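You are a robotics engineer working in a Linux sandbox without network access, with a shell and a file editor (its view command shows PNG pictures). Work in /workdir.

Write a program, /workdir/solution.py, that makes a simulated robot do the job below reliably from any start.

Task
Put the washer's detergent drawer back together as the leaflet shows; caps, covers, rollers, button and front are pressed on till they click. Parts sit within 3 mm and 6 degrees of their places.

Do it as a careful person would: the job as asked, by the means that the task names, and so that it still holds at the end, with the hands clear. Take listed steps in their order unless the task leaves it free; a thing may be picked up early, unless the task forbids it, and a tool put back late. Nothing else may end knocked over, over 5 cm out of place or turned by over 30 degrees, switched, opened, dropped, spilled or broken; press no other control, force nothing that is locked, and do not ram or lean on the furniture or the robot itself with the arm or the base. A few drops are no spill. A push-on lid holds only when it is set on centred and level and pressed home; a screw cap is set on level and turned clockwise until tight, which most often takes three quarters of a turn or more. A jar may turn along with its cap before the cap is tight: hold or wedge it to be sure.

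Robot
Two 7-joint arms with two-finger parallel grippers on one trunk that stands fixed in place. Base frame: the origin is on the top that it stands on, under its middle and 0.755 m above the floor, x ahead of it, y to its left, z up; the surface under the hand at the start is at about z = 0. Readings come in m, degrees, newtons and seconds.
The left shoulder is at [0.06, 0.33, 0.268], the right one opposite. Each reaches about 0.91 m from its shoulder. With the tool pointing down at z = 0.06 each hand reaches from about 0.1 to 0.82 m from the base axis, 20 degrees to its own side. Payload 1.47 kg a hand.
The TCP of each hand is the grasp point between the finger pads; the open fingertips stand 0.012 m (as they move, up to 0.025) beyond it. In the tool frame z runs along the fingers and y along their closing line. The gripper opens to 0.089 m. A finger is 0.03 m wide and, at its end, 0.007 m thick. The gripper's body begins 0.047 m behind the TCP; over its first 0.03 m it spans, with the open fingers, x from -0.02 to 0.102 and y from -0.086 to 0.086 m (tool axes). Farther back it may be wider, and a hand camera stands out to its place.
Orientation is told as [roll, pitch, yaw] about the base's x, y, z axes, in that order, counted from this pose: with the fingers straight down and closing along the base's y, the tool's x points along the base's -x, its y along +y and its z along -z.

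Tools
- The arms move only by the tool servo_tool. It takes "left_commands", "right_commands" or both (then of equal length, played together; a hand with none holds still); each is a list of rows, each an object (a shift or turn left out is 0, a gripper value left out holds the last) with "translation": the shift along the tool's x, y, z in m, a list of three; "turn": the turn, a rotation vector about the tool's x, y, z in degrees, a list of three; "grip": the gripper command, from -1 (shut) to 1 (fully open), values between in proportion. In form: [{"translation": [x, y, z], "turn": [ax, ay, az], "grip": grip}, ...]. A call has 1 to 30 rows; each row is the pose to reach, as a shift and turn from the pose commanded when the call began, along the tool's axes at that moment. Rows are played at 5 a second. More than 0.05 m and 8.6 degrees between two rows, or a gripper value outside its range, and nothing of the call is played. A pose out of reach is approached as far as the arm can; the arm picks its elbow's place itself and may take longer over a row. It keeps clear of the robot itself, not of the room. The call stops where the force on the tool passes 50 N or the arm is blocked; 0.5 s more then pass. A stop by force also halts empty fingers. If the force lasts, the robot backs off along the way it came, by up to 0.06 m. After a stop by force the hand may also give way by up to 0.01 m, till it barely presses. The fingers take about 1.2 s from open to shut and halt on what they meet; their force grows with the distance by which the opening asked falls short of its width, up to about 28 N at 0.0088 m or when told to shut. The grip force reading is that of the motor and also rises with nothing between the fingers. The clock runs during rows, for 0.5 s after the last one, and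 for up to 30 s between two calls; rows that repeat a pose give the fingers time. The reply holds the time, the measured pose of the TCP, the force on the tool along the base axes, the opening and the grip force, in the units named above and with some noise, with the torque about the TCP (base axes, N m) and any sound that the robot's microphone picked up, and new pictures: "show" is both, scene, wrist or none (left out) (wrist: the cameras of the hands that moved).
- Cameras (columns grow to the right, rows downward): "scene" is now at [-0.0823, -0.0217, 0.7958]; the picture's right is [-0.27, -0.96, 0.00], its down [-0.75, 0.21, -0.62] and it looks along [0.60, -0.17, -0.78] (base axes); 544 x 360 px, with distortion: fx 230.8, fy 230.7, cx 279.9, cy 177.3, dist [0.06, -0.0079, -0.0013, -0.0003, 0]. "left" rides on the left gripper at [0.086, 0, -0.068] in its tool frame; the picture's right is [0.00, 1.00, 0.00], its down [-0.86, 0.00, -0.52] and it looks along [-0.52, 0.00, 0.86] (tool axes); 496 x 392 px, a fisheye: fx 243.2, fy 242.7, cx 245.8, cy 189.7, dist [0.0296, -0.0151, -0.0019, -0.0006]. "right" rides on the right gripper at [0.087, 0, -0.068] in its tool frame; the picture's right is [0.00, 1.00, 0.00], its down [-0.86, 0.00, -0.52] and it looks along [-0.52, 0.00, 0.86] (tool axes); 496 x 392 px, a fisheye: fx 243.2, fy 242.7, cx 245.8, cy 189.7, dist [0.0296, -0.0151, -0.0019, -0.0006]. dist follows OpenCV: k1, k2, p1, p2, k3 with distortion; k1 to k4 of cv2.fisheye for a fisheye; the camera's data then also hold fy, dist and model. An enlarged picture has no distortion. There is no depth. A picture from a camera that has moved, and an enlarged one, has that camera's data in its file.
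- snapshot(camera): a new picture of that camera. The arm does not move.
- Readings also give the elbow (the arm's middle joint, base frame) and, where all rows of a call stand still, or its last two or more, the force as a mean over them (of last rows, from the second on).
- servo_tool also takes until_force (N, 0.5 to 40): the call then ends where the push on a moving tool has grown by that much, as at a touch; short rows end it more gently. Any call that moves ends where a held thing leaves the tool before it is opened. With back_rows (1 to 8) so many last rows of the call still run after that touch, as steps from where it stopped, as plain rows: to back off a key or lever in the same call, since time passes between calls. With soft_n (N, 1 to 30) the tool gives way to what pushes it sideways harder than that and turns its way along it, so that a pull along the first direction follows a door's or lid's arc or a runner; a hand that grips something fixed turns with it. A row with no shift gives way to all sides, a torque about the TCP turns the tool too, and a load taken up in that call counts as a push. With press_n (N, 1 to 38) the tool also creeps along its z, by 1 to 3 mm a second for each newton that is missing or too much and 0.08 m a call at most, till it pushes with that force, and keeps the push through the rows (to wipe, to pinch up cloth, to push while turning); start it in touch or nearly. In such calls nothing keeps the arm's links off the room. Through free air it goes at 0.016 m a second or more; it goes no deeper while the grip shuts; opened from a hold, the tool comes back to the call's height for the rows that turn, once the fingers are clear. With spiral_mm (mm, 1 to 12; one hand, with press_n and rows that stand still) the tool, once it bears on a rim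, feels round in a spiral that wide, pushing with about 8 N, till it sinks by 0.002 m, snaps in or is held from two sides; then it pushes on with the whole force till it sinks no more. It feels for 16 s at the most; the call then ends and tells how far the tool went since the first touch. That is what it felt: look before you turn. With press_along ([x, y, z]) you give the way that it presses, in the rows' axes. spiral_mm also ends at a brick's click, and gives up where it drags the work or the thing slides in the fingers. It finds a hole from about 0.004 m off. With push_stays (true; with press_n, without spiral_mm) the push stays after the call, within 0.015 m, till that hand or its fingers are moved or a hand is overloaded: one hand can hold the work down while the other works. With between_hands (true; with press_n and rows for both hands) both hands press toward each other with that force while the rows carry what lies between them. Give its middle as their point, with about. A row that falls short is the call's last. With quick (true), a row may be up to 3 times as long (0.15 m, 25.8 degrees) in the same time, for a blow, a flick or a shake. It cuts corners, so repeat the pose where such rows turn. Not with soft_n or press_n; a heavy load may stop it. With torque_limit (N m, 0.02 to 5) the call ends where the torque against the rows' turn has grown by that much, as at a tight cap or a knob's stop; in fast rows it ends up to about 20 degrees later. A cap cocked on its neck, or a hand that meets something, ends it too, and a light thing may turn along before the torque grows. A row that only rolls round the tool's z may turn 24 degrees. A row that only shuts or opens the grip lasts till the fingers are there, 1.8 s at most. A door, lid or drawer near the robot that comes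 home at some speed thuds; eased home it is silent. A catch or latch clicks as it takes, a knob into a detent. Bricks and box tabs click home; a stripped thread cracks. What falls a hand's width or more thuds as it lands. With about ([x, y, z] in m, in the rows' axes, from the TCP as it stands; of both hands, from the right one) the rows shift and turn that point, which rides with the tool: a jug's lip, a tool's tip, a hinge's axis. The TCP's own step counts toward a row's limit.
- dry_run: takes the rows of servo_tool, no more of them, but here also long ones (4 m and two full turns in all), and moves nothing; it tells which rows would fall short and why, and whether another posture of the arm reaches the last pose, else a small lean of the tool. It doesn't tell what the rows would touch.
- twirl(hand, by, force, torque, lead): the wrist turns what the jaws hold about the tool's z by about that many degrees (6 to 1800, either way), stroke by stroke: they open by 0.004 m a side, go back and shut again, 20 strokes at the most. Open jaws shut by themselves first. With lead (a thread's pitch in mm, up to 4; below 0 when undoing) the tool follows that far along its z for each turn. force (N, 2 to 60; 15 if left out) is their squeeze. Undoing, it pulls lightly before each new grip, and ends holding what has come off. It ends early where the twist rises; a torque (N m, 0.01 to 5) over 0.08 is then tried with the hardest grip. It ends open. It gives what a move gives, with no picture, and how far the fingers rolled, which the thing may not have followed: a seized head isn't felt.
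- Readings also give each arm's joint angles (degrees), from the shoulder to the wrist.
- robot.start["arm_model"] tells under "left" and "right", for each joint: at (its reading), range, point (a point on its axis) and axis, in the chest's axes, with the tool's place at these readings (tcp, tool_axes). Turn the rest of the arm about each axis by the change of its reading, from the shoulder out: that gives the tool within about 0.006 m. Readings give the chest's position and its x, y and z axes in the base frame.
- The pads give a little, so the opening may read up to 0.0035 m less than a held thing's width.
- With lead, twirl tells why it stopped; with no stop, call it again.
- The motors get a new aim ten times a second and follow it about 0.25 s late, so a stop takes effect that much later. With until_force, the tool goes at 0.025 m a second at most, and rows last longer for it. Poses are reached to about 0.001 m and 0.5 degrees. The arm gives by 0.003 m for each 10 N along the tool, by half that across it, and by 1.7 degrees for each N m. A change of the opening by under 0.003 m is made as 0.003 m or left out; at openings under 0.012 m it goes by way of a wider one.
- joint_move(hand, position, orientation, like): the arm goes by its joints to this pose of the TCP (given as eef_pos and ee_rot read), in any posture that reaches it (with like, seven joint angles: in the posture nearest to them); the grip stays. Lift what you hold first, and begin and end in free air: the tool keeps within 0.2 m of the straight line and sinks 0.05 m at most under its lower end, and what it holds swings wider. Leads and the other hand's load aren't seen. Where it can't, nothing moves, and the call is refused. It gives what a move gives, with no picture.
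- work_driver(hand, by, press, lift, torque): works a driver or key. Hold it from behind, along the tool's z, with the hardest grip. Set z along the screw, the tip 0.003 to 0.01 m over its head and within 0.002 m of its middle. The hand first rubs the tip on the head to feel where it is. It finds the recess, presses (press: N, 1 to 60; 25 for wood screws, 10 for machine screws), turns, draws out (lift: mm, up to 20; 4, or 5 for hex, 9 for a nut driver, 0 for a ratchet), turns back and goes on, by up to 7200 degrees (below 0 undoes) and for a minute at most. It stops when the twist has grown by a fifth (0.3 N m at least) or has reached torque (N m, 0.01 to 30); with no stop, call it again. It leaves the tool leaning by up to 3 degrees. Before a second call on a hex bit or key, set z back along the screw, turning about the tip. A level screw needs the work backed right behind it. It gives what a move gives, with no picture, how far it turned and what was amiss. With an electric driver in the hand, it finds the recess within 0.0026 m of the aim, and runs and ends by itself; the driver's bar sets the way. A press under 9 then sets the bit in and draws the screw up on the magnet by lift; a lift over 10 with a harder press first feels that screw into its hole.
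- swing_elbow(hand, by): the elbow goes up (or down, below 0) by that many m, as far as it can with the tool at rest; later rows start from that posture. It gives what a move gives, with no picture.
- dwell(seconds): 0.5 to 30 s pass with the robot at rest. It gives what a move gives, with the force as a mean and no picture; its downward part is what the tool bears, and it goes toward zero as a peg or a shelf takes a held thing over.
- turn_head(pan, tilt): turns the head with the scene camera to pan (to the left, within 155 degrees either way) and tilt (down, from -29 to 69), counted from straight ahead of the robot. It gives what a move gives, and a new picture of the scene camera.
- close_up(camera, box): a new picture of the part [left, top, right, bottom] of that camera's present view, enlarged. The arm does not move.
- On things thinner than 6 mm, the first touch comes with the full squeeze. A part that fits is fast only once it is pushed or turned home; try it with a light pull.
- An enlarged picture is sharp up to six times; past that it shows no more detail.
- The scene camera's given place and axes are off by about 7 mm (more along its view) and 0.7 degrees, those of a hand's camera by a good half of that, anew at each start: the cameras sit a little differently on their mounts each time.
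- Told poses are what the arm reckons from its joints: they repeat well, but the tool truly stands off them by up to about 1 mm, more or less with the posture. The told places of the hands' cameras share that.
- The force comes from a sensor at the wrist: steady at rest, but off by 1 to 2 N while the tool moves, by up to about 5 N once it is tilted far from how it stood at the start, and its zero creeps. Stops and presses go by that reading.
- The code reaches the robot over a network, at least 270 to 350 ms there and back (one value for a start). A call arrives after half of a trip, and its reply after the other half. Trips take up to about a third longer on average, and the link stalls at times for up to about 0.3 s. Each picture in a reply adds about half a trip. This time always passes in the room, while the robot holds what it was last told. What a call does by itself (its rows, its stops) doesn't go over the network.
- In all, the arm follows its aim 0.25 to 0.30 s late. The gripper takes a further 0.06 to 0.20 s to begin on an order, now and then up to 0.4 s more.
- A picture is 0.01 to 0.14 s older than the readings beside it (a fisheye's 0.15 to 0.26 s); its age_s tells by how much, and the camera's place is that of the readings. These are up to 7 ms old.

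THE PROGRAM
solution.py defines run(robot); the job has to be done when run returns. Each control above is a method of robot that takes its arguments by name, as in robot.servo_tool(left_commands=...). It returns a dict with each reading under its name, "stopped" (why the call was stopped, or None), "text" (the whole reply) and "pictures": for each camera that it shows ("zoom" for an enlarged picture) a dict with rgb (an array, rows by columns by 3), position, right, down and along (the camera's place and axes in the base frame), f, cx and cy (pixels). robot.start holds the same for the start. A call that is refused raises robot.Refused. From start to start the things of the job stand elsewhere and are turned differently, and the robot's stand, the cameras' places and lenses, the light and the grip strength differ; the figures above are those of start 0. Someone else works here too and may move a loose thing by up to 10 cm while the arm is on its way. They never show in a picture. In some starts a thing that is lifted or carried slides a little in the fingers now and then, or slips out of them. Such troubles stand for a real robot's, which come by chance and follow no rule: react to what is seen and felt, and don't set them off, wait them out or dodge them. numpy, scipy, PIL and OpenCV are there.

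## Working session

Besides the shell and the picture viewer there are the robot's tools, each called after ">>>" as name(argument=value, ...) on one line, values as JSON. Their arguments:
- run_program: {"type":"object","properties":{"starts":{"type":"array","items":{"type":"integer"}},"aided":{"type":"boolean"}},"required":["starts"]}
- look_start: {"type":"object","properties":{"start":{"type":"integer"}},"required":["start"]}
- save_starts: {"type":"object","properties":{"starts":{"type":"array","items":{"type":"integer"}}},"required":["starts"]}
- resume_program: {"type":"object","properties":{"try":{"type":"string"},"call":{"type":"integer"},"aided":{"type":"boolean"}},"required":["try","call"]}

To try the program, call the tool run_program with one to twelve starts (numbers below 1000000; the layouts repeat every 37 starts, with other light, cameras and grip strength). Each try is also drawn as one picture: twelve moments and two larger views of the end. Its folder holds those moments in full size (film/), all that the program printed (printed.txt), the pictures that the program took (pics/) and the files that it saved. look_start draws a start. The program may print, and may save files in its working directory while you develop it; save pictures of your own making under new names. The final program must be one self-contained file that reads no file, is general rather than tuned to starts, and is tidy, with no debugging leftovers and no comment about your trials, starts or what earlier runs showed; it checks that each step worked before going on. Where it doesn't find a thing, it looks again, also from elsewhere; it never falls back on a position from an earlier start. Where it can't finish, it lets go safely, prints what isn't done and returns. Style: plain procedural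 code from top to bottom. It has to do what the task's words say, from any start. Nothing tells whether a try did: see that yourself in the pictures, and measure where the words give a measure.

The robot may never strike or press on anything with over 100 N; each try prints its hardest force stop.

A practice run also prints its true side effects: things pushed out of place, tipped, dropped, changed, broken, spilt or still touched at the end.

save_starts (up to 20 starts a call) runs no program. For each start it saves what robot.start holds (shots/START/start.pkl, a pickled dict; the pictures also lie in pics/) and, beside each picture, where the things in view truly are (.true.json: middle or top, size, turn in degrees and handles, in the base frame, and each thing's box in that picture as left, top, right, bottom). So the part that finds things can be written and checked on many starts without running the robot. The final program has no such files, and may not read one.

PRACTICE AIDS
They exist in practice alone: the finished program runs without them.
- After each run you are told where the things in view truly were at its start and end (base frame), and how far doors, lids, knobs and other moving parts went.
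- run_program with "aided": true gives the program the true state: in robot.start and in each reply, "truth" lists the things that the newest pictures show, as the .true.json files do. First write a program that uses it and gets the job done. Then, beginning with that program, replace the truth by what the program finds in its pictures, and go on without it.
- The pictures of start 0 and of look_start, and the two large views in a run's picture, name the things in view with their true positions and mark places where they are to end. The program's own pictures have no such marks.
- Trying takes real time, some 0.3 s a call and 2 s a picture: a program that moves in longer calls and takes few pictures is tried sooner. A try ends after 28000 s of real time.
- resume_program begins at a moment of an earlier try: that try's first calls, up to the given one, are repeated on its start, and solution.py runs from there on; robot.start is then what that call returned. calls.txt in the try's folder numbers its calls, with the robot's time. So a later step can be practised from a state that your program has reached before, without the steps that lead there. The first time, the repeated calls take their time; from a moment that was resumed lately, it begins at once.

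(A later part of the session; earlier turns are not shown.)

```bash
cd /workdir; cat src/a_shapes.py src/b_arms.py
```

```text
"""Puts the washer's detergent drawer back together.

Lengths are in mm, angles in degrees, and poses are 4 x 4 matrices in the robot's base frame.
Every thing is found by laying a model of its edges over the camera pictures. A check that fails
raises RuntimeError; the part is then looked for again, and its step is repeated.
"""
from itertools import islice

import cv2
import numpy as np
from numpy.linalg import inv, norm
from scipy.spatial import cKDTree
from scipy.spatial.transform import Rotation

# ---------------------------------------------------------------------------------- frames

X, Y, Z = np.eye(3)


def frame(at=(0, 0, 0), turn=(0, 0, 0)):
    """The pose (or stack of poses) with this origin and this rotation vector."""
    at, turn = np.asarray(at, float), np.asarray(turn, float)
    pose = np.zeros(np.broadcast_shapes(at.shape, turn.shape)[:-1] + (4, 4))
    pose[..., :3, :3] = Rotation.from_rotvec(turn, degrees=True).as_matrix()
    pose[..., :3, 3] = at
    pose[..., 3, 3] = 1
    return pose


def spin(angle):
    return frame(turn=angle * Z)


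def carry(pose, points):
    return np.asarray(points, float) @ pose[:3, :3].T + pose[:3, 3]


def raised(pose, height):
    return frame(height * Z) @ pose


def turn_of(pose):
    return Rotation.from_matrix(pose[:3, :3]).as_rotvec(degrees=True)


def yaw_of(pose):
    return np.degrees(np.arctan2(pose[1, 0], pose[0, 0]))


def tilt_of(pose):
    return np.degrees(np.arccos(np.clip(pose[2, 2], -1, 1)))


def angle_between(a, b):
    return np.degrees(np.arccos(np.clip(unit(a) @ unit(b), -1, 1)))


def aligning(a, b):
    """The shortest turn that takes the direction a to b."""
    axis = np.cross(a, b)
    return frame(turn=angle_between(a, b) * unit(axis if norm(axis) > 1e-6 else np.cross(a, X + 2 * Y)))


def about(point, motion):
    """The motion with its turn taken about this point."""
    return frame(point) @ motion @ frame(-np.asarray(point))


def bearing(angle):
    return np.array([np.cos(np.radians(angle)), np.sin(np.radians(angle)), 0])


def unit(vectors):
    return vectors / np.maximum(norm(vectors, axis=-1, keepdims=True), 1e-9)


# ---------------------------------------------------------------------------------- shapes


def box(x0, x1, y0, y1, z0, z1):
    return [min(x0, x1), min(y0, y1), z0], [max(x0, x1), max(y0, y1), z1]


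def drum(x, y, radius, z0, z1, top_radius=None):
    return x, y, radius, top_radius or radius, z0, z1


def inside(shape, points, margin=0.0):
    """Which points lie in the shape grown by the margin."""
    points = points[:, None]
    low, high = shape["boxes"][:, 0] - margin, shape["boxes"][:, 1] + margin
    x, y, r0, r1, z0, z1 = shape["drums"].T
    z = points[..., 2]
    radius = r0 + (r1 - r0) * np.clip((z - z0) / (z1 - z0), 0, 1) + margin
    in_drum = (np.hypot(points[..., 0] - x, points[..., 1] - y) < radius) & (z > z0 - margin) & (z < z1 + margin)
    return ((points > low) & (points < high)).all(2).any(1) | in_drum.any(1)


def screened(shape, points, eye, shrink=0.15):
    """Which points the shape hides from the eye."""
    ray = eye - points
    ray = np.where(np.abs(ray) < 1e-6, 1e-6, ray)[:, None]
    points = points[:, None]
    a, b = (shape["boxes"][:, 0] + shrink - points) / ray, (shape["boxes"][:, 1] - shrink - points) / ray
    enter, leave = np.minimum(a, b).max(2), np.maximum(a, b).min(2)
    hidden = ((enter < leave) & (leave > 0) & (enter < 1)).any(1)
    x, y, r0, r1, z0, z1 = shape["drums"].T
    dx, dy = points[..., 0] - x, points[..., 1] - y
    square, mixed = ray[..., 0] ** 2 + ray[..., 1] ** 2, dx * ray[..., 0] + dy * ray[..., 1]
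    gap = mixed ** 2 - square * (dx ** 2 + dy ** 2 - (np.minimum(r0, r1) - shrink) ** 2)
    root = np.sqrt(np.maximum(gap, 0))
    a, b = (z0 + shrink - points[..., 2]) / ray[..., 2], (z1 - shrink - points[..., 2]) / ray[..., 2]
    enter = np.maximum((-mixed - root) / square, np.minimum(a, b))
    leave = np.minimum((-mixed + root) / square, np.maximum(a, b))
    return hidden | ((gap > 0) & (enter < leave) & (leave > 0) & (enter < 1)).any(1)


def steps(start, end, step):
    count = max(1, int(round(abs(end - start) / step)))
    return start + (np.arange(count) + 0.5) * (end - start) / count


def solid(boxes=(), drums=(), rings=(), step=1.5):
    """A shape made of boxes and upright drums, with points along its outer edges and on its skin."""
    shape = {"boxes": np.array(boxes, float).reshape(-1, 2, 3), "drums": np.array(drums, float).reshape(-1, 6)}
    points, along, skin = [], [], []
    for corners in shape["boxes"]:
        for axis in range(3):
            a, b = (axis + 1) % 3, (axis + 2) % 3
            run = steps(*corners[:, axis], step)
            across = [0.2 * (i * np.eye(3)[a] + j * np.eye(3)[b]) for i in (-1, 1) for j in (-1, 1)]
            for at_a in corners[:, a]:
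                for at_b in corners[:, b]:
                    edge = np.zeros((len(run), 3))
                    edge[:, axis], edge[:, a], edge[:, b] = run, at_a, at_b
                    edge = edge[sum(inside(shape, edge + shift).astype(int) for shift in across) == 1]
                    points.append(edge)
                    along.append(np.tile(np.eye(3)[axis], (len(edge), 1)))
        spans = [np.linspace(low, high, 2 + int((high - low) / (3 * step))) for low, high in corners.T]
        skin.append(np.stack(np.meshgrid(*spans), -1).reshape(-1, 3))
    circles = list(rings)
    for x, y, r0, r1, z0, z1 in shape["drums"]:
        circles += [(x, y, r0, z0), (x, y, r1, z1)]
        skin += [[x, y, z] + r0 * bearing(angle)[None] for z in np.linspace(z0, z1, 2 + int((z1 - z0) / (3 * step)))
                 for angle in range(0, 360, 30)]
    for x, y, radius, z in dict.fromkeys(circles):
        outward = np.array([bearing(angle) for angle in steps(0, 360, 57 * step / max(radius, 5))])
        edge = [x, y, z] + radius * outward
        if (x, y, radius, z) not in rings:
            free = ~inside(shape, edge + 0.3 * outward, 0.05)
            edge, outward = edge[free], outward[free]
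        points.append(edge)
        along.append(np.cross(Z, outward))
    skin = np.vstack(skin)
    shape.update(points=np.vstack(points), along=np.vstack(along), step=step, skin=skin[~inside(shape, skin, -0.3)],
                 middle=(skin.min(0) + skin.max(0)) / 2, radius=norm(np.ptp(skin, axis=0)) / 2)
    return shape


def walls(length, width, height, thick, floor):
    return [box(-length, length, -width, width, 0, floor)] + [
        wall for side in (-1, 1) for wall in (box(-length, length, side * width, side * (width - thick), 0, height),
                                              box(side * length, side * (length - thick), -width, width, 0, height))]


def drawer_shape():
    """The drawer: x runs toward its front, y to the left."""
    boxes, drums = walls(100, 78, 42, 3, 4) + [box(100, 123, -70, 70, 0, 4.5)], []
    for side in (-1, 1):
        boxes += [box(-100, 100, 28 * side, 31 * side, 0, 42), box(-8, -5, 31 * side, 75 * side, 0, 30),
                  box(-129, -100, 44 * side, 74 * side, 0, 23.5)]
        for x, y, foot, top in (-116, 59 * side, 23.5, 39), (112, 55 * side, 4, 34):
            drums += [drum(x, y, 4, foot, top - 2), drum(x, y, 4, top - 2, top, 2.5)]
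        for x, y, half in (-70, 0, 28), (20, 0, 28), (-55, -53, 22):
            for rib in (-1, 1):
                span = y + side * half, y + side * (half - 4)
                boxes += [box(x + 1.9 * rib, x + 4.9 * rib, *span, 3, 38), box(x + 3.7 * rib, x + 4.9 * rib, *span, 3, 42)]
    drums += [drum(-65, 53, 11, 3, 33), drum(-65, 53, 5, 33, 45), drum(-65, 53, 5, 45, 47, 3.5)]
    return solid(boxes, drums, step=2)


def divider_shape(half):
    return solid([box(-1.5, 1.5, -half, half, 4, 38), box(-1.5, 1.5, 3 - half, half - 3, 0, 4),
                  box(-1.5, 1.5, -12.8, 12.8, 38, 60)], step=1)


DRAWER = drawer_shape()
NARROW_DIVIDER, WIDE_DIVIDER = divider_shape(21.15), divider_shape(27.15)
CUP = solid(walls(50, 21.4, 52, 2.4, 2.4) + [box(-6, -3.6, -19, 19, 41, 52)],
            [drum(-28, 0, 5, 2.4, 40), drum(-28, 0, 5, 40, 42, 3.5)])
CAP = solid(drums=[drum(0, 0, 9, 0, 60.5), drum(0, 0, 9, 60.5, 62, 7.5)], rings=[(0, 0, 9.05, 39.5), (0, 0, 5.6, 0)], step=1)
COVER = solid([box(-25, 25, -18.5, 18.5, 0, 7), box(-28, 28, -21.5, 21.5, 7, 9.5), box(-15, 15, -2, 2, 9.5, 26)], step=1)
BUTTON = solid(drums=[drum(0, 0, 11, 0, 17.6), drum(0, 0, 15, 17.6, 26.7), drum(0, 0, 15, 26.7, 28, 13.6)], step=1)
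ROLLER = solid(drums=[drum(0, 0, 12, 0, 14)], rings=[(0, 0, 5.3, 0), (0, 0, 5.3, 14)], step=1)
FRONT = solid([box(-11, 11, -88, 88, 0, 70)], step=2)
TRAY = solid(walls(115, 130, 11, 4, 5), step=2)
HOLDER = solid([box(-6, 6, -16, 16, 0, 12)])
LEAFLET = solid([box(-150, 150, -210, 210, -4, 0)], step=5)


def fingertip(width):
    """How far the fingertips stand beyond the TCP at this opening."""
    return np.sqrt(55 ** 2 - (width / 2 - 8.9) ** 2) - 29.7


def hand_boxes(width):
    """The body, camera, fingers and knuckles of a hand, in its tool frame."""
    tip, boxes = fingertip(width), [box(-20, 20, -50, 50, -80, -47), box(-42, 42, -52, 52, -290, -80), box(20, 102, -22, 22, -110, -47)]
    for side in (-1, 1):
        for thick, begin, end in (7, 0, 13), (13, 13, 36), (22, 36, 52), (38, 52, 66), (46, 66, 90):
            boxes.append(box(-15, 15, side * width / 2, side * (width / 2 + thick), tip - end, tip - begin))
    return boxes


# ---------------------------------------------------------------------------------- arms

SHOULDER = {"left": np.array([60, 330, 268.0]), "right": np.array([60, -330, 268.0])}
FINGERS_DOWN = np.diag([-1.0, 1, -1, 1])
FULL_WIDTH = 88.8
HAND = "right"  # the one that fits the parts

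link = {}       # the robot and its latest readings
aims = {}       # the pose that each hand is commanded to
lenses = {}     # for each camera: a whole picture, its told place, the correction to that, and its colour cast


def ask(name, **arguments):
    reply = getattr(link["robot"], name)(**arguments)
    link.update(reply)
    link["clicks"] += "snap" in str(reply.get("heard"))
    return reply


def tool(hand):
    pose = frame(1000 * np.array(link[hand + "_eef_pos"]))
    pose[:3, :3] = Rotation.from_euler("xyz", link[hand + "_ee_rot"], degrees=True).as_matrix()
    return pose @ FINGERS_DOWN


def opening(hand):
    return 1000 * link[hand + "_width"]


def tool_pose(at, yaw, lean=0):
    """Fingers down, turned by the yaw, then leaning their tips toward the camera's side."""
    return frame(at) @ spin(yaw) @ frame(turn=lean * Y) @ FINGERS_DOWN


def outward(hand, at):
    return np.degrees(np.arctan2(at[1] - SHOULDER[hand][1], at[0] - SHOULDER[hand][0]))


def stance(hand, pose):
    """A tool pose as place, lean and yaw, the yaw counted so that no path crosses the wrist's stop."""
    axis = np.cross(-Z, pose[:3, 2])
    lean = unit(axis) * np.degrees(np.arctan2(norm(axis), -pose[2, 2]))
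    stop = outward(hand, pose[:3, 3])
    yaw = (yaw_of(frame(turn=-lean) @ pose @ FINGERS_DOWN) - stop) % 360 + stop
    return np.r_[pose[:3, 3], lean, yaw]


def lean_of(pose):
    return angle_between(pose[:3, 2], -Z)


def drawn_back(pose, distance):
    return pose @ frame(-distance * Z)


def wrist(hand, pose):
    """The middle of the wrist, which sits beside the tool's axis, toward the shoulder."""
    arm = SHOULDER[hand] - carry(pose, -247 * Z)
    return SHOULDER[hand] - arm + 76 * unit(arm - (arm @ pose[:3, 2]) * pose[:3, 2])


def raised_elbow(hand, pose):
    """Where the elbow is at this tool pose if it is as high as it can be."""
    upper_arm, forearm, arm = 297, 352, wrist(hand, pose) - SHOULDER[hand]
    along = min(upper_arm, (upper_arm ** 2 - forearm ** 2 + arm @ arm) / (2 * norm(arm)))
    return SHOULDER[hand] + along * unit(arm) + np.sqrt(upper_arm ** 2 - along ** 2) * unit(Z * (arm @ arm) - arm[2] * arm)


def grip_value(width):
    return float(np.clip(2 * width / FULL_WIDTH - 1, -1, 1))


def route(hand, start, goals, pace=35, rest=0):
    """Poses at most pace mm apart that lead through the goals, with rest more at each."""
    path, here = [], stance(hand, start)
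    for goal in goals:
        change = stance(hand, goal) - here
        count = int(max(1, np.ceil(norm(change[:3]) / pace), np.ceil((norm(change[3:6]) + abs(change[6])) / min(8, 2 * pace))))
        for step in here + change * np.arange(1, count + 1)[:, None] / count:
            path.append(frame(step[:3], step[3:6]) @ spin(step[6]) @ FINGERS_DOWN)
        path += path[-1:] * rest
        here = here + change
    return path


def rows_for(hand, path):
    return [{"translation": (step[:3, 3] / 1000).tolist(), "turn": turn_of(step).tolist()} for step in inv(aims[hand]) @ np.array(path)]


def passable(hand, *goals):
    """Whether the arm could follow the tool through the goals."""
    path = route(hand, aims[hand], goals)
    rows = rows_for(hand, path[::-1 - len(path) // 30][::-1])
    return "fall short" not in link["robot"].dry_run(**{hand + "_commands": rows})["text"]


def play(paths, width=None, **options):
    """Takes each hand along its list of poses. Returns whether that was ended by the touch that the options ask for."""
    while any(paths.values()):
        count = min(next((i for i, pose in enumerate(path[:30]) if norm(turn_of(inv(aims[hand]) @ pose)) > 165), min(30, len(path)))
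                    for hand, path in paths.items())
        commands = {hand + "_commands": rows_for(hand, path[:count]) for hand, path in paths.items()}
        for rows in commands.values() if width is not None else []:
            rows[0]["grip"] = grip_value(width)
        stopped = ask("servo_tool", **commands, **options)["stopped"]
        if not stopped and "out of reach" in link["text"] and any(offset(path[count - 1], tool(hand)) > 4 for hand, path in paths.items()):
            stopped = "the arm has fallen short"
        touched = "as much as was asked" in str(stopped)
        for hand, path in paths.items():
            aims[hand] = halted_at(hand, [aims[hand]] + path[:count]) if touched else tool(hand) if stopped else path[count - 1]
        if touched:
            return True
        if stopped:
            raise RuntimeError(stopped)
        paths = {hand: path[count:] for hand, path in paths.items()}
    return False


def move(hand, *goals, pace=35, rest=1, **options):
    return play({hand: route(hand, aims[hand], goals, pace, rest)}, **options)


def halted_at(hand, path):
    """Where a stop has left the commanded pose: on the path, abreast of the tool."""
    between = [a @ frame(share * (inv(a) @ b)[:3, 3], share * turn_of(inv(a) @ b))
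               for a, b in zip(path, path[1:]) for share in np.linspace(0, 1, 21)]
    nearest = min(between, key=lambda pose: offset(pose, tool(hand)))
    return nearest if offset(nearest, tool(hand)) < 4 else tool(hand)


def offset(pose, other):
    return norm(pose[:3, 3] - other[:3, 3]) + norm(turn_of(inv(pose) @ other))


def trim_aim(hand):
    """In free air the tool stands at its commanded pose, so their difference is an error in the reckoning."""
    error = inv(aims[hand]) @ tool(hand)
    share = 0.3 if offset(np.eye(4), error) < 2 else 1
    aims[hand] = aims[hand] @ frame(share * error[:3, 3], share * turn_of(error))


def force(hand):
    return np.array(link[hand + "_contact_force"])


def set_fingers(hand, width):
    ask("servo_tool", **{hand + "_commands": [{"grip": grip_value(width)}] * 3})


def unfold(hand, at):
    """Brings the arm into its elbow-up posture, with the camera on the far side of the hand."""
    swing = outward(hand, at) * (1 if hand == "right" else -1)
    ask("joint_move", hand=hand, position=(np.array(at) / 1000).tolist(), orientation=[0, 0, 180],
        like=[swing, 0, 0, 90, 0, 90, swing])
    aims[hand] = tool(hand)


# ---------------------------------------------------------------------------------- pictures


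def camera_pose(picture):
    pose = frame(1000 * np.array(picture["position"]))
    pose[:3, :3] = Rotation.from_matrix(np.c_[picture["right"], picture["down"], picture["along"]]).as_matrix()
    return pose


def robot_parts():
    """Shapes and poses of the hands and arms, for what they hide."""
    parts = []
    for hand in SHOULDER:
        pose = tool(hand)
        parts.append(({"boxes": np.array(hand_boxes(opening(hand))), "drums": np.zeros((0, 6))}, pose))
        joints = [SHOULDER[hand] * [1, 1, 0], SHOULDER[hand], 1000 * np.array(link[hand + "_elbow"]), carry(pose, -247 * Z)]
        for a, b in zip(joints, joints[1:]):
            limb = frame(a)
            limb[:3, :3] = Rotation.align_vectors([b - a], [Z])[0].as_matrix()
            parts.append(({"boxes": np.zeros((0, 2, 3)), "drums": np.array([drum(0, 0, 80, -50, norm(b - a) + 50)])}, limb))
    return parts


def look(camera, point, radius):
    """A close-up of the ball around the point."""
    lens = lenses[camera]
    whole = lens["picture"]
    ray = carry(inv((tool(camera) if camera in SHOULDER else np.eye(4)) @ lens["place"] @ lens["correction"]), point)
    spread = np.arctan2(norm(ray[:2]), ray[2]) + np.arctan(radius / norm(ray)) * np.array([-1, 1])
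    if whole["model"] != "fisheye":
        spread = np.tan(spread.clip(-1.2, 1.2))
    spread = whole["f"] * spread * (1 + whole["dist"][0] * spread ** 2 + whole["dist"][1] * spread ** 4)
    half = np.clip(np.ptp(spread) / 2, 42, 150)
    size = np.array(whole["rgb"].shape[1::-1])
    middle = np.clip([whole["cx"], whole["cy"]] + spread.mean() * unit(ray[:2]), half, size - half)
    corners = [int(value) for value in np.r_[middle - half, middle + half]]
    picture = ask("close_up", camera=camera, box=corners)["pictures"]["zoom"]
    rgb = np.asarray(picture["rgb"])
    return {"rgb": rgb, "f": picture["f"], "centre": np.array([picture["cx"], picture["cy"]]), "told": camera_pose(picture),
            "camera": camera, "robot": robot_parts(), "unknown": np.ones(rgb.shape[:2], np.uint8)}


def viewpoint(point, distance, yaw, slant, lean=0):
    """The tool pose from which the camera sees the point at this distance and slant from the vertical."""
    pose = tool_pose((0, 0, 0), yaw, lean)
    eye = point + distance * (np.cos(np.radians(slant)) * Z - np.sin(np.radians(slant)) * bearing(yaw))
    return frame(eye - carry(pose, lenses[HAND]["place"][:3, 3])) @ pose


def connect(robot):
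    link.clear()
    link.update(robot.start, robot=robot, clicks=0)
    aims.update({hand: tool(hand) for hand in SHOULDER})
    pictures = dict(robot.start["pictures"], **ask("turn_head", pan=-16, tilt=52)["pictures"])
    for camera, picture in pictures.items():
        lenses[camera] = {"picture": picture, "place": inv(aims.get(camera, np.eye(4))) @ camera_pose(picture),
                          "correction": np.eye(4), "white": np.array([1.1, 1, 0.9])}
```

```bash
cd /workdir; cat src/c_vision.py src/d_things.py
```

```text
# ---------------------------------------------------------------------------------- seeing

# Ranges of hue, saturation and value.
COLOURS = {
    "blue": ((193, 245), (0.12, 2), (0.06, 2)), "yellow": ((37, 78), (0.27, 2), (0.12, 2)),
    "orange": ((19, 40), (0.33, 2), (0.33, 2)), "red": ((-20, 16), (0.42, 2), (0.12, 2)),
    "teal": ((147, 196), (0.27, 2), (0.1, 2)), "grey": ((-99, 399), (-1, 0.26), (0.17, 0.8)),
    "black": ((-99, 399), (-1, 0.3), (-1, 0.47)), "white": ((-99, 399), (-1, 0.24), (0.27, 2)),
    "green": ((95, 150), (0.2, 2), (0.08, 2))}
LEVEL = np.array([1, 1, 0, 0, 0, 1])


def eye_pose(view):
    return view["told"] @ lenses[view["camera"]]["correction"]


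def project(view, points):
    seen = carry(inv(eye_pose(view)), points)
    return view["centre"] + view["f"] * seen[..., :2] / np.maximum(seen[..., 2:], 1)


def rays(view, pixels):
    return np.c_[(pixels - view["centre"]) / view["f"], np.ones(len(pixels))] @ eye_pose(view)[:3, :3].T


def pixel_size(view, point):
    return carry(inv(eye_pose(view)), point)[..., 2] / view["f"]


def in_picture(view, pixels, border=6):
    return ((pixels > border) & (pixels < np.array(view["rgb"].shape[1::-1]) - 1 - border)).all(-1)


def values_at(picture, pixels):
    columns, rows = np.round(pixels).astype(int).clip(0, np.array(picture.shape[1::-1]) - 1).T
    return picture[rows, columns]


def smooth(view):
    if "smooth" not in view:
        view["smooth"] = cv2.GaussianBlur(view["rgb"].astype(np.float32), (0, 0), 0.9)
    return view["smooth"]


def likeness(view, colour):
    """For each pixel: 1 if it has this colour, 0.5 if it may have it in shade or glare, else 0."""
    if colour not in view:
        picture = smooth(view) / np.float32(255 * lenses[view["camera"]]["white"])
        hue, saturation, value = cv2.split(cv2.cvtColor(picture, cv2.COLOR_RGB2HSV))
        beyond = np.array([np.maximum(low - channel, channel - high) / soft for channel, (low, high), soft
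                           in zip(((hue + 60) % 360 - 60, saturation, value), COLOURS[colour], (6, 0.1, 0.1))])
        view[colour] = sum(np.clip(give - beyond, 0, 1).prod(0) for give in (0.5, 1.8)) / 2
    return view[colour]


def edge_distances(view):
    """For each of eight directions, how many pixels it is to the next edge that faces that way."""
    if "edges" not in view:
        gx, gy = (cv2.Sobel(smooth(view), cv2.CV_32F, 1 - i, i, scale=1 / 4) for i in (0, 1))
        xx, xy, yy = (cv2.GaussianBlur((a * b).sum(2), (0, 0), 0.8) for a, b in ((gx, gx), (gx, gy), (gy, gy)))
        strength, angle = np.hypot(xx - yy, 2 * xy) ** 0.5, np.arctan2(2 * xy, xx - yy) / 2
        rows, columns = np.indices(strength.shape, dtype=np.float32)
        ridge = (strength > max(5, 2.5 * np.median(strength))) & (view["unknown"] > 0)
        for side in (-1, 1):
            ridge &= strength >= cv2.remap(strength, columns + side * np.cos(angle), rows + side * np.sin(angle), cv2.INTER_LINEAR)
        view["edges"] = np.array([cv2.distanceTransform(
            1 - (ridge & (np.cos(2 * (angle - way * np.pi / 8)) > 0.7)).astype(np.uint8), cv2.DIST_L2, 3) for way in range(8)])
    return view["edges"]


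def in_sight(view, points, others):
    """Which points lie in the picture, hidden neither by the robot nor by the other things."""
    eye = eye_pose(view)[:3, 3]
    seen = in_picture(view, project(view, points))
    points = points + 1.5 * unit(eye - points)      # what a point rests on doesn't hide it
    for shape, pose in view["robot"] + list(others):
        back = inv(pose)
        if not inside(shape, carry(back, eye[None]))[0]:
            seen[seen] = ~screened(shape, carry(back, points[seen]), carry(back, eye))
    return seen


def outline(shape, pose, view, others=(), most=700):
    """The shape's visible edge points (in its own frame), their pixels and the edges' normals in the picture."""
    eye = carry(inv(pose), eye_pose(view)[:3, 3])
    points, along = [shape["points"]], [shape["along"]]
    for x, y, r0, r1, z0, z1 in shape["drums"][shape["drums"][:, 2] == shape["drums"][:, 3]]:
        toward = np.degrees(np.arctan2(eye[1] - y, eye[0] - x))
        half = np.degrees(np.arccos(min(1, r0 / (1e-6 + np.hypot(eye[0] - x, eye[1] - y)))))
        for side in (-1, 1):
            points.append(np.array([[x, y, z] for z in steps(z0, z1, shape["step"])]) + r0 * bearing(toward + side * half))
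            along.append(np.tile(Z, (len(points[-1]), 1)))
    points, along = np.vstack(points), np.vstack(along)
    keep = np.flatnonzero(in_picture(view, project(view, carry(pose, points)))
                          & (norm(np.cross(along, unit(points - eye)), axis=1) > 0.25))
    keep = keep[::1 + len(keep) // (2 * most)]
    keep = keep[~screened(shape, points[keep], eye)]
    keep = keep[in_sight(view, carry(pose, points[keep]), others)]
    pixels = project(view, carry(pose, points[keep]))
    run = unit(project(view, carry(pose, points[keep] + 0.3 * along[keep])) - pixels)
    return points[keep], pixels, run[:, ::-1] * [-1, 1]


def without(view, known):
    """The view with the edges of the known things struck out, so that nothing else is matched to them."""
    unknown = np.ones_like(view["unknown"])
    for i, (shape, pose) in enumerate(known):
        points, pixels, _ = outline(shape, pose, view, known[:i] + known[i + 1:], len(shape["points"]))
        for pixel, size in zip(np.round(pixels).astype(int).tolist(), pixel_size(view, carry(pose, points))):
            cv2.circle(unknown, pixel, max(2, round(1.3 / size)), 0, -1)
        if shape is LEAFLET:    # the parts are printed on it
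            eye, sights = eye_pose(view)[:3, 3], rays(view, np.indices(unknown.shape).reshape(2, -1)[::-1].T)
            unknown[screened(shape, carry(inv(pose), eye + 900 * sights), carry(inv(pose), eye), -5).reshape(unknown.shape)] = 0
    return dict({key: value for key, value in view.items() if key != "edges"}, unknown=unknown)


def probes(shape, pose, view, others=(), most=130):
    """Edge points with their directions, and points just inside and just outside the shape's image."""
    points, pixels, normals = outline(shape, pose, view, others, most)
    eye, points = eye_pose(view), carry(pose, points)
    ways = np.arctan2(normals[:, 1], normals[:, 0])
    across = normals @ eye[:3, :2].T
    size = pixel_size(view, carry(pose, shape["middle"]))
    beside = []
    for gap, wanted in (max(1.2, 1.2 * size), True), (max(2.5, 3 * size), False):
        both = np.vstack([points + gap * across, points - gap * across])
        far = carry(inv(pose), 3 * both - 2 * eye[:3, 3])
        beside.append(both[screened(shape, far, carry(inv(pose), eye[:3, 3]), 0) == wanted])
    inner, outer = beside[0][::2], beside[1]
    return points, ways, inner, outer[in_sight(view, outer, others)]


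def agreement(view, colour, probe, motions, tolerance):
    """How well edges and colour bear out the probes after each of these motions."""
    points, ways, inner, outer = probe
    if min(len(points), len(inner)) < 6:
        return np.zeros(len(motions))
    to_eye = (inv(eye_pose(view)) @ motions)[:, :3].astype(np.float32)
    seen = to_eye[:, :, :3] @ np.vstack([points, inner, outer]).T.astype(np.float32) + to_eye[:, :, 3:]
    scale = view["f"] / np.maximum(seen[:, 2], 1)
    height, width = view["rgb"].shape[:2]
    columns = (seen[:, 0] * scale + (view["centre"][0] + 0.5)).clip(0, width - 1).astype(np.int32)
    rows = (seen[:, 1] * scale + (view["centre"][1] + 0.5)).clip(0, height - 1).astype(np.int32)
    count, turn = len(points), to_eye[:, :2, :3] @ eye_pose(view)[:3, :2]
    roll = np.arctan2(turn[:, 1, :1] - turn[:, 0, 1:], turn[:, 0, :1] + turn[:, 1, 1:])
    ways = ((ways + roll) * (8 / np.pi) + 16.5).astype(np.int32) & 7
    reach = max(1.5, tolerance / pixel_size(view, points.mean(0)))
    on_edge = np.maximum(0, 1 - (edge_distances(view)[ways, rows[:, :count], columns[:, :count]] / reach) ** 2).mean(1)
    like = likeness(view, colour)[rows[:, count:], columns[:, count:]]
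    return on_edge + 0.6 * like[:, :len(inner)].mean(1) - 0.4 * like[:, len(inner):].sum(1) / max(1, len(outer))


def nudged(basis, twists):
    """The motions that shift and turn by these twists along and about the axes of the basis."""
    return basis @ frame(twists[..., :3], twists[..., 3:]) @ inv(basis)


def hunt(shape, colour, pose, views, slack, basis=None, others=(), tries=700):
    """The pose near the given one that agrees best with the views; slack says how far each of six motions may go."""
    basis = frame(carry(pose, shape["middle"])) if basis is None else basis
    dice, slack = np.random.default_rng(0), np.asarray(slack, float)
    marks = [probes(shape, pose, view, others) for view in views]
    sway = max(slack[:3].max(), np.radians(slack[3:].max()) * shape["radius"] / 2)
    twists = np.zeros((1, 6))
    for scale in 1, 0.4, 0.16, 0.07:
        twists = np.vstack([twists, twists[dice.integers(len(twists), size=tries)] + scale * slack * dice.normal(size=(tries, 6))])
        motions = nudged(basis, twists)
        score = np.mean([agreement(view, colour, probe, motions, 0.7 * scale * sway) for view, probe in zip(views, marks)], 0)
        score -= 0.01 * ((twists / np.maximum(slack, 1e-6)) ** 2).sum(1)
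        twists = twists[np.argsort(-score)[:12]]
    return nudged(basis, twists[0]) @ pose


def match(shape, pose, view, others, reach):
    """For each visible edge point, the picture's edge within reach (pixels): points, pixels, normals and weights."""
    points, pixels, normals = outline(shape, pose, view, others)
    if not len(points):
        return points, pixels, normals, np.zeros(0)
    offsets = np.arange(-reach - 1.5, reach + 1.6, 0.5)
    profile = 0
    for aside in -3, -1.5, 0, 1.5, 3:
        spots = ((pixels + aside * normals[:, ::-1] * [1, -1])[:, None] + offsets[:, None] * normals[:, None]).astype(np.float32)
        profile = profile + cv2.remap(smooth(view), spots[..., 0], spots[..., 1], cv2.INTER_LINEAR, borderMode=cv2.BORDER_REPLICATE) / 5
    slope = norm(profile[:, 4:] - profile[:, :-4], axis=2)
    offsets = offsets[3:-3]
    peaks = np.where((slope[:, 1:-1] > slope[:, :-2]) & (slope[:, 1:-1] >= slope[:, 2:]), slope[:, 1:-1], 0)
    best, each = (peaks * np.exp(-1.4 * (offsets / reach) ** 2)).argmax(1), np.arange(len(points))
    before, top, after = (slope[each, best + i] for i in range(3))
    found = offsets[best] + np.clip(0.25 * (before - after) / np.minimum(before - 2 * top + after, -1e-6), -0.25, 0.25)
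    pixels = pixels + found[:, None] * normals
    return points, pixels, normals, np.clip((peaks[each, best] - 4) / 10, 0, 1) * values_at(view["unknown"], pixels)


def solve(pose, views, matches, slack, basis, scatter, lens_slack=np.zeros(6)):
    """The twist of the thing, and of the camera on its mount, that lays the edge points best on their matches."""
    slack = np.r_[slack, lens_slack]
    free, twist = slack > 0, np.zeros(12)
    for _ in range(5):
        normal, pull = np.diag(1 / slack[free] ** 2), -twist[free] / slack[free] ** 2
        for view, (points, pixels, normals, weights) in zip(views, matches):
            to_eye = inv(eye_pose(view) @ frame(twist[6:9], twist[9:]))
            seen = carry(to_eye @ nudged(basis, twist[:6]) @ pose, points)
            flat, axes = seen[:, :2] / seen[:, 2:], to_eye @ basis
            miss = ((pixels - view["centre"] - view["f"] * flat) * normals).sum(1)
            slope = view["f"] / seen[:, 2:] * np.c_[normals, -(normals * flat).sum(1)]
            change = np.c_[slope @ axes[:3, :3], np.radians(np.cross(seen - axes[:3, 3], slope) @ axes[:3, :3]),
                           -slope, -np.radians(np.cross(seen, slope))][:, free]
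            weights = weights / (1 + (miss / scatter) ** 2) * min(1, 150 / max(1, len(miss)))
            normal, pull = normal + change.T @ (weights[:, None] * change), pull + change.T @ (weights * miss)
        twist[free] += np.linalg.solve(normal, pull)
    return twist


def refine(shape, pose, views, slack, basis=None, others=()):
    """Draws the pose onto the edges in the views."""
    basis = frame(carry(pose, shape["middle"])) if basis is None else basis
    fitted = pose
    for reach in 1.5, 0.9, 0.6:
        pixels = [max(2 + reach, reach / pixel_size(view, carry(pose, shape["middle"]))) for view in views]
        matches = [match(shape, fitted, view, others, within) for view, within in zip(views, pixels)]
        fitted = nudged(basis, solve(pose, views, matches, slack, basis, np.mean(pixels) / 4)[:6]) @ pose
    return fitted


def support(shape, colour, pose, views, others=()):
    """From 0 to 1, the share of the shape's visible edges that the views show, lessened where its colour is missing."""
    shares, counts = [], []
    for view in views:
        near = max(1, 0.5 / pixel_size(view, carry(pose, shape["middle"])))
        points, pixels, normals, weights = match(shape, pose, view, others, 2.5 * near)
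        inner = probes(shape, pose, view, others)[2]
        if min(len(points), len(inner)) >= 12:
            miss = norm(pixels - project(view, carry(pose, points)), axis=1)
            coloured = values_at(likeness(view, colour), project(view, inner)).mean()
            shares.append(np.mean(np.minimum(1, 2 * weights) * (miss < near)) * min(1, coloured / 0.72))
            counts.append(len(points))
    return float(np.average(shares, weights=counts)) if shares else 0.0


def fit(shape, colour, pose, views, slack, basis=None, others=()):
    """The best pose near the given one, and its support."""
    pose = refine(shape, hunt(shape, colour, pose, views, slack, basis, others), views, slack, basis, others)
    return pose, support(shape, colour, pose, views, others)


def patches(view, colour, radius, grid):
    """Lines of sight, about grid mm apart, through each patch of the colour that is large enough for this radius."""
    ahead = rays(view, np.array([view["rgb"].shape[1::-1]]) / 2)[0]
    size = eye_pose(view)[2, 3] / max(0.3, -ahead[2]) / view["f"]
    stride = max(1, int(grid / size))
    mask = cv2.morphologyEx((likeness(view, colour) > 0.7).astype(np.uint8), cv2.MORPH_OPEN, np.ones((2, 2)))
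    _, labels, stats, _ = cv2.connectedComponentsWithStats(cv2.dilate(mask, np.ones((stride + 2, stride + 2))))
    for label in 1 + np.argsort(-stats[1:, cv2.CC_STAT_AREA])[:14]:
        if stats[label, cv2.CC_STAT_AREA] * size ** 2 > 0.12 * radius ** 2:
            sights = rays(view, stride * np.argwhere(labels[::stride, ::stride] == label)[:, ::-1])
            yield sights[sights[:, 2] < -0.2]


def candidates(shape, colour, view, heights, attitudes, rolls, others, within, most):
    """Poses at which the shape may lie, with its middle at one of the heights and in the circle (point, radius) within.
    attitudes(sight) lists the ways it may be turned; each is also rolled about the line of sight by the rolls."""
    grid, eye, found = np.clip(shape["radius"] / 9, 2.5, 7), eye_pose(view)[:3, 3], []
    for sights in patches(view, colour, shape["radius"], grid):
        for height in heights:
            spots = eye + sights * ((height - eye[2]) / sights[:, 2:])
            spots = spots[norm((spots - within[0])[:, :2], axis=1) < within[1]]
            spots = spots[in_sight(view, spots, others)]
            if len(spots) < 3:
                continue
            spots = spots[::1 + len(spots) * len(rolls) // 8000]
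            centre = spots[norm(spots - spots.mean(0), axis=1).argmin()]
            sight = unit(centre - eye)
            motions = (frame(spots)[:, None] @ frame(turn=np.outer(rolls, sight)) @ frame(-centre)).reshape(-1, 4, 4)
            for attitude in attitudes(sight):
                pose = frame(centre) @ attitude @ frame(-shape["middle"])
                score = agreement(view, colour, probes(shape, pose, view, most=70), motions, 1.3 * grid)
                found += [(score[i], motions[i] @ pose) for i in np.argsort(-score)[:3]]
    chosen = []
    for _, pose in sorted(found, key=lambda entry: -entry[0]):
        if len(chosen) < most and all(apart(shape, pose, other) > 3 * grid for other in chosen):
            chosen.append(pose)
    return chosen


def apart(shape, pose, other):
    """How far the shape's skin at most lies from where it is in the other pose."""
    points = shape["skin"][::1 + len(shape["skin"]) // 40]
    return norm(carry(pose, points) - carry(other, points), axis=1).max()


# ---------------------------------------------------------------------------------- the things

things = {}     # by name: shape, colour, pose (None while unknown) and, for parts, how they are fitted
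held = {}       # the part in the hand: its name, its hold (the tool's pose in its frame) and the opening


def thing(shape, colour, repeat):
    """repeat: the turn about its z after which it looks the same (0 if it is round)."""
    return {"shape": shape, "colour": colour, "repeat": repeat, "pose": None, "host": None, "fitted": False}


def part(shape, colour, repeat, host, seat, entry, grip, pinches, rests, heel=0, gape=None):
    """seat: its place on its host. entry: the height over the seat at which it meets the host.
    grip: how it is held for fitting: fingertips' place, yaw and width.
    pinches: where else it can be held: an axis to close along and the box between the pads.
    rests: how it can be set down: its upward axis, the turns it still needs then, and how far it may tilt.
    heel: half its length, if it goes in one end first. gape: the fingers' opening for pressing it, if it has to click."""
    return dict(thing(shape, colour, repeat), host=host, seat=frame(seat), entry=entry, grip=grip, pinches=pinches,
                rests=rests, heel=heel, gape=gape, clicked=False, missed=[])


def divider(shape, colour, x, y):
    half = shape["boxes"][0, 1, 1]
    pinches = [(0, box(-1.5, 1.5, -12.8, 12.8, 38, 60)), (1, box(-1.5, 1.5, -12.8, 12.8, 40, 60)),
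               (0, box(-1.5, 1.5, -half, half, 4, 38)), (1, box(-1.5, 1.5, -half, half, 4, 38)), (2, box(-1.5, 1.5, -12.8, 12.8, 0, 60))]
    return part(shape, colour, 180, "drawer", (x, y, 4), 38, ((0, 0, 41), 90, 3), pinches, [(X, 1, 80), (-X, 1, 80)])


def cup(colour, y):
    body = box(-50, 50, -21.4, 21.4, 0, 52)
    rests = [(Z, 0, 20), (X, 1, 6), (-X, 1, 6), (Y, 2, 20), (-Y, 2, 20), (-Z, 2, 20)]
    return part(CUP, colour, 360, "drawer", (46, y, 4), 38, ((0, 0, 40.5), 0, 42.8), [(1, body), (2, body)], rests, heel=50)


def cap(colour):
    pinches = [(1, box(-1.5, 1.5, -9, 9, 2, 60)), (2, box(-6, 6, -6, 6, 0, 62))]
    return part(CAP, colour, 0, colour + " cup", (-28, 0, 8), 34, ((0, 0, 46), 0, 18), pinches, [(Z, 0, 1), (X, 1, 6), (-X, 1, 6)], gape=0)


def cover(colour):
    plate, tab = box(-28, 28, -21.5, 21.5, 7, 9.5), box(-15, 15, -2, 2, 9.5, 26)
    pinches = [(0, plate), (1, plate), (0, tab), (1, tab), (2, box(-15, 15, -2, 2, 0, 26))]
    rests = [(Z, 0, 55)] + [(axis, 1, 45) for axis in (X, -X, Y, -Y)] + [(-Z, 2, 45)]
    return part(COVER, colour, 180, colour + " cup", (22, 0, 45), 7, ((0, 0, 11), 0, 4), pinches, rests, heel=25, gape=0)


def button():
    pinches = [(1, box(-1.5, 1.5, -15, 15, 17.6, 26.7)), (1, box(-1.5, 1.5, -11, 11, 0, 17)), (2, box(-8, 8, -8, 8, 0, 28))]
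    rests = [(Z, 0, 15), (X, 1, 15), (-X, 1, 15), (-Z, 2, 15)]
    return part(BUTTON, "orange", 0, "drawer", (-65, 53, 34), 13, ((0, 0, 13), 0, 30), pinches, rests, gape=0)


def roller(y):
    pinches = [(1, box(-1.5, 1.5, -12, 12, 0, 14)), (2, box(-8, 8, -8, 8, 0, 14))]
    rests = [(Z, 0, 30), (-Z, 0, 30), (X, 1, 3), (-X, 1, 3)]
    return part(ROLLER, "black", 0, "drawer", (-116, y, 24), 15, ((0, 0, 1.5), 0, 24), pinches, rests, gape=11)


def front():
    body = box(-11, 11, -88, 88, 0, 70)
    rests = [(Z, 0, 1), (Y, 1, 1), (-Y, 1, 1), (X, 2, 20), (-X, 2, 20), (-Z, 2, 1)]
    return part(FRONT, "white", 360, "drawer", (112, 0, 5), 29, ((0, 0, 46), 90, 22), [(0, body), (2, body)], rests, gape=0)


def parts_in_order():
    """The parts, in the leaflet's order."""
    return {"red divider": divider(NARROW_DIVIDER, "red", -55, -53), "grey divider": divider(WIDE_DIVIDER, "grey", -70, 0),
            "teal divider": divider(WIDE_DIVIDER, "teal", 20, 0), "blue cup": cup("blue", 53), "yellow cup": cup("yellow", -53),
            "blue cap": cap("blue"), "yellow cap": cap("yellow"), "blue cover": cover("blue"), "yellow cover": cover("yellow"),
            "button": button(), "left roller": roller(59), "right roller": roller(-59), "front": front()}


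def others(*names):
    """Shapes and poses of all known things but the named ones."""
    return [(one["shape"], one["pose"]) for name, one in things.items() if name not in names and one["pose"] is not None]


def riders(name):
    """The parts that have been fitted to this thing, and to those."""
    return [rider for other, one in things.items() if one["host"] == name and one["fitted"] for rider in [other] + riders(other)]


def set_pose(name, pose):
    """Notes where the thing is now; what is fitted to it goes along."""
    for rider in riders(name):
        things[rider]["pose"] = pose @ inv(things[name]["pose"]) @ things[rider]["pose"]
    things[name]["pose"] = pose


def centre(name):
    return carry(things[name]["pose"], things[name]["shape"]["middle"])


def seat(name):
    return things[things[name]["host"]]["pose"] @ things[name]["seat"]


def at_seat(name):
    """Whether the part is where it belongs, but for the last press."""
    one = things[name]
    error = inv(seat(name)) @ one["pose"]
    repeat = one["repeat"] or 1
    return (norm(carry(error, one["shape"]["middle"]) - one["shape"]["middle"]) < (2.5 if one["gape"] is None else 4)
            and tilt_of(error) < 5 and abs((yaw_of(error) + repeat / 2) % repeat - repeat / 2) < 5)


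def floor_at(point):
    """The height of the table, or of the tray's or drawer's floor, under the point."""
    for shape, pose in others():
        if (shape is TRAY or shape is DRAWER) and (np.abs(carry(inv(pose), point)[:2]) < shape["boxes"][0, 1, :2]).all():
            return shape["boxes"][0, 1, 2]
    return 0


def settled(name, pose):
    """The pose without what is noise or makes no difference: flat where it is nearly flat, and a round part's y level."""
    one = things[name]
    shape, middle = one["shape"], carry(pose, one["shape"]["middle"])
    if shape is ROLLER and tilt_of(pose) > 90:
        pose = pose @ about(shape["middle"], frame(turn=180 * X))
    if not one["repeat"] and 3.5 < tilt_of(pose) < 176.5:
        pose = pose @ spin(np.degrees(np.arctan2(pose[2, 1], pose[2, 0])))
    upward = max(np.vstack([pose[:3, :3].T, -pose[:3, :3].T]), key=lambda axis: axis[2])
    if angle_between(upward, Z) < 3.5:
        pose = about(middle, aligning(upward, Z)) @ pose
    gap = carry(pose, shape["skin"])[:, 2].min() - floor_at(middle)
    return raised(pose, -gap) if gap < 2.5 else pose


def obstacles(*names):
    """Points on all known things but the named ones, floors left out."""
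    points = np.vstack([np.zeros((0, 3))] + [carry(pose, shape["skin"]) for shape, pose in others(*names)])
    return points[points[:, 2] > 5.6]


def clearance(pose, width, points, hand=HAND):
    """The gap between the hand and wrist at this tool pose and the nearest of the points, 20 at the most."""
    gap = norm(points - wrist(hand, pose), axis=1).min(initial=85) - 65
    points, boxes = carry(inv(pose), points), np.array(hand_boxes(width))
    points = points[(points[:, 2] < 45) & (np.abs(points[:, 1]) < 110) & (np.abs(points[:, 0] - 30) < 92)][:, None]
    return np.maximum(boxes[:, 0] - points, points - boxes[:, 1]).max(2).min(initial=gap)


def lowest(pose, width):
    """The height of the hand's lowest point at this tool pose, with a margin for all but the fingers."""
    heights = (np.array(hand_boxes(width)) * pose[2, :3]).min(1).sum(1)
    return pose[2, 3] + min(heights[:3].min() - 6, heights[3:].min())


# ---------------------------------------------------------------------------------- travelling


def leaflet_gap(pose, elbow):
    """How near the arm's middle line comes to the leaflet at this tool pose, with the elbow at this place."""
    if things["leaflet"]["pose"] is None:
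        return np.inf
    arm = np.linspace([SHOULDER[HAND], wrist(HAND, pose)], [elbow, elbow], 10).reshape(-1, 3)
    arm, (low, high) = carry(inv(things["leaflet"]["pose"]), arm), LEAFLET["boxes"][0]
    return norm(arm - arm.clip(low, high), axis=1).min()


def reaches(pose):
    """Whether the working hand can take this pose, with the arm clear of the leaflet."""
    return (200 < norm(wrist(HAND, pose) - SHOULDER[HAND]) < 632 and 30 < stance(HAND, pose)[6] - outward(HAND, pose[:3, 3]) < 330
            and leaflet_gap(pose, raised_elbow(HAND, pose)) > 45)


def overhead(*poses):
    """The height of the TCP at which the hand, and what it holds, passes over all parts in each of these poses."""
    top = max([75] + [carry(pose, shape["skin"])[:, 2].max() for shape, pose in others("leaflet", held.get("name"))])
    bottoms = [lowest(pose, 40) - pose[2, 3] for pose in poses]
    if held:
        bottoms += [carry(pose @ inv(held["hold"]), things[held["name"]]["shape"]["skin"])[:, 2].min() - pose[2, 3] for pose in poses]
    return top + 13 - min(bottoms)


def aloft(pose, height=None):
    """The pose, raised to this height if it is lower; without one, so far that it is over all parts."""
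    return raised(pose, max(0, (height or overhead(pose)) - pose[2, 3]))


def go(*goals, **options):
    """Moves the working hand and keeps track of what it holds. Returns whether it touched something."""
    try:
        touched = move(HAND, *goals, **options)
    finally:
        if held:
            things[held["name"]]["pose"] = tool(HAND) @ inv(held["hold"])
    if held and opening(HAND) < held["width"] - 1.5:
        raise RuntimeError("it has slipped out of the fingers")
    return touched


def travel(goal, width=None):
    """Goes up till it is over all parts, across, and down to the goal."""
    here, way = aims[HAND], [goal]
    droop = 1000 * np.array(link[HAND + "_elbow"]) - raised_elbow(HAND, here)
    if norm(droop) > 60 and leaflet_gap(goal, raised_elbow(HAND, goal) + droop) < 65:
        ask("swing_elbow", hand=HAND, by=0.3)
        note("SWUNG", droop.round(), (1000 * np.array(link[HAND + "_elbow"]) - raised_elbow(HAND, here)).round(), delta(here, tool(HAND)), link["text"][-200:].replace("\n", " "))
    if norm(here[:2, 3] - goal[:2, 3]) + norm(turn_of(inv(here) @ goal)) > 12:
        height = overhead(here, *route(HAND, here, way))
        way = [aloft(here, height)] * int(here[2, 3] < height - 1) + [aloft(goal, height)] * int(goal[2, 3] < height - 1) + way
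    go(*way, width=width, pace=24 if held else 42)
    missed = offset(goal, tool(HAND))
    trim_aim(HAND)
    if missed > 8:
        raise RuntimeError("the arm has fallen short")
```

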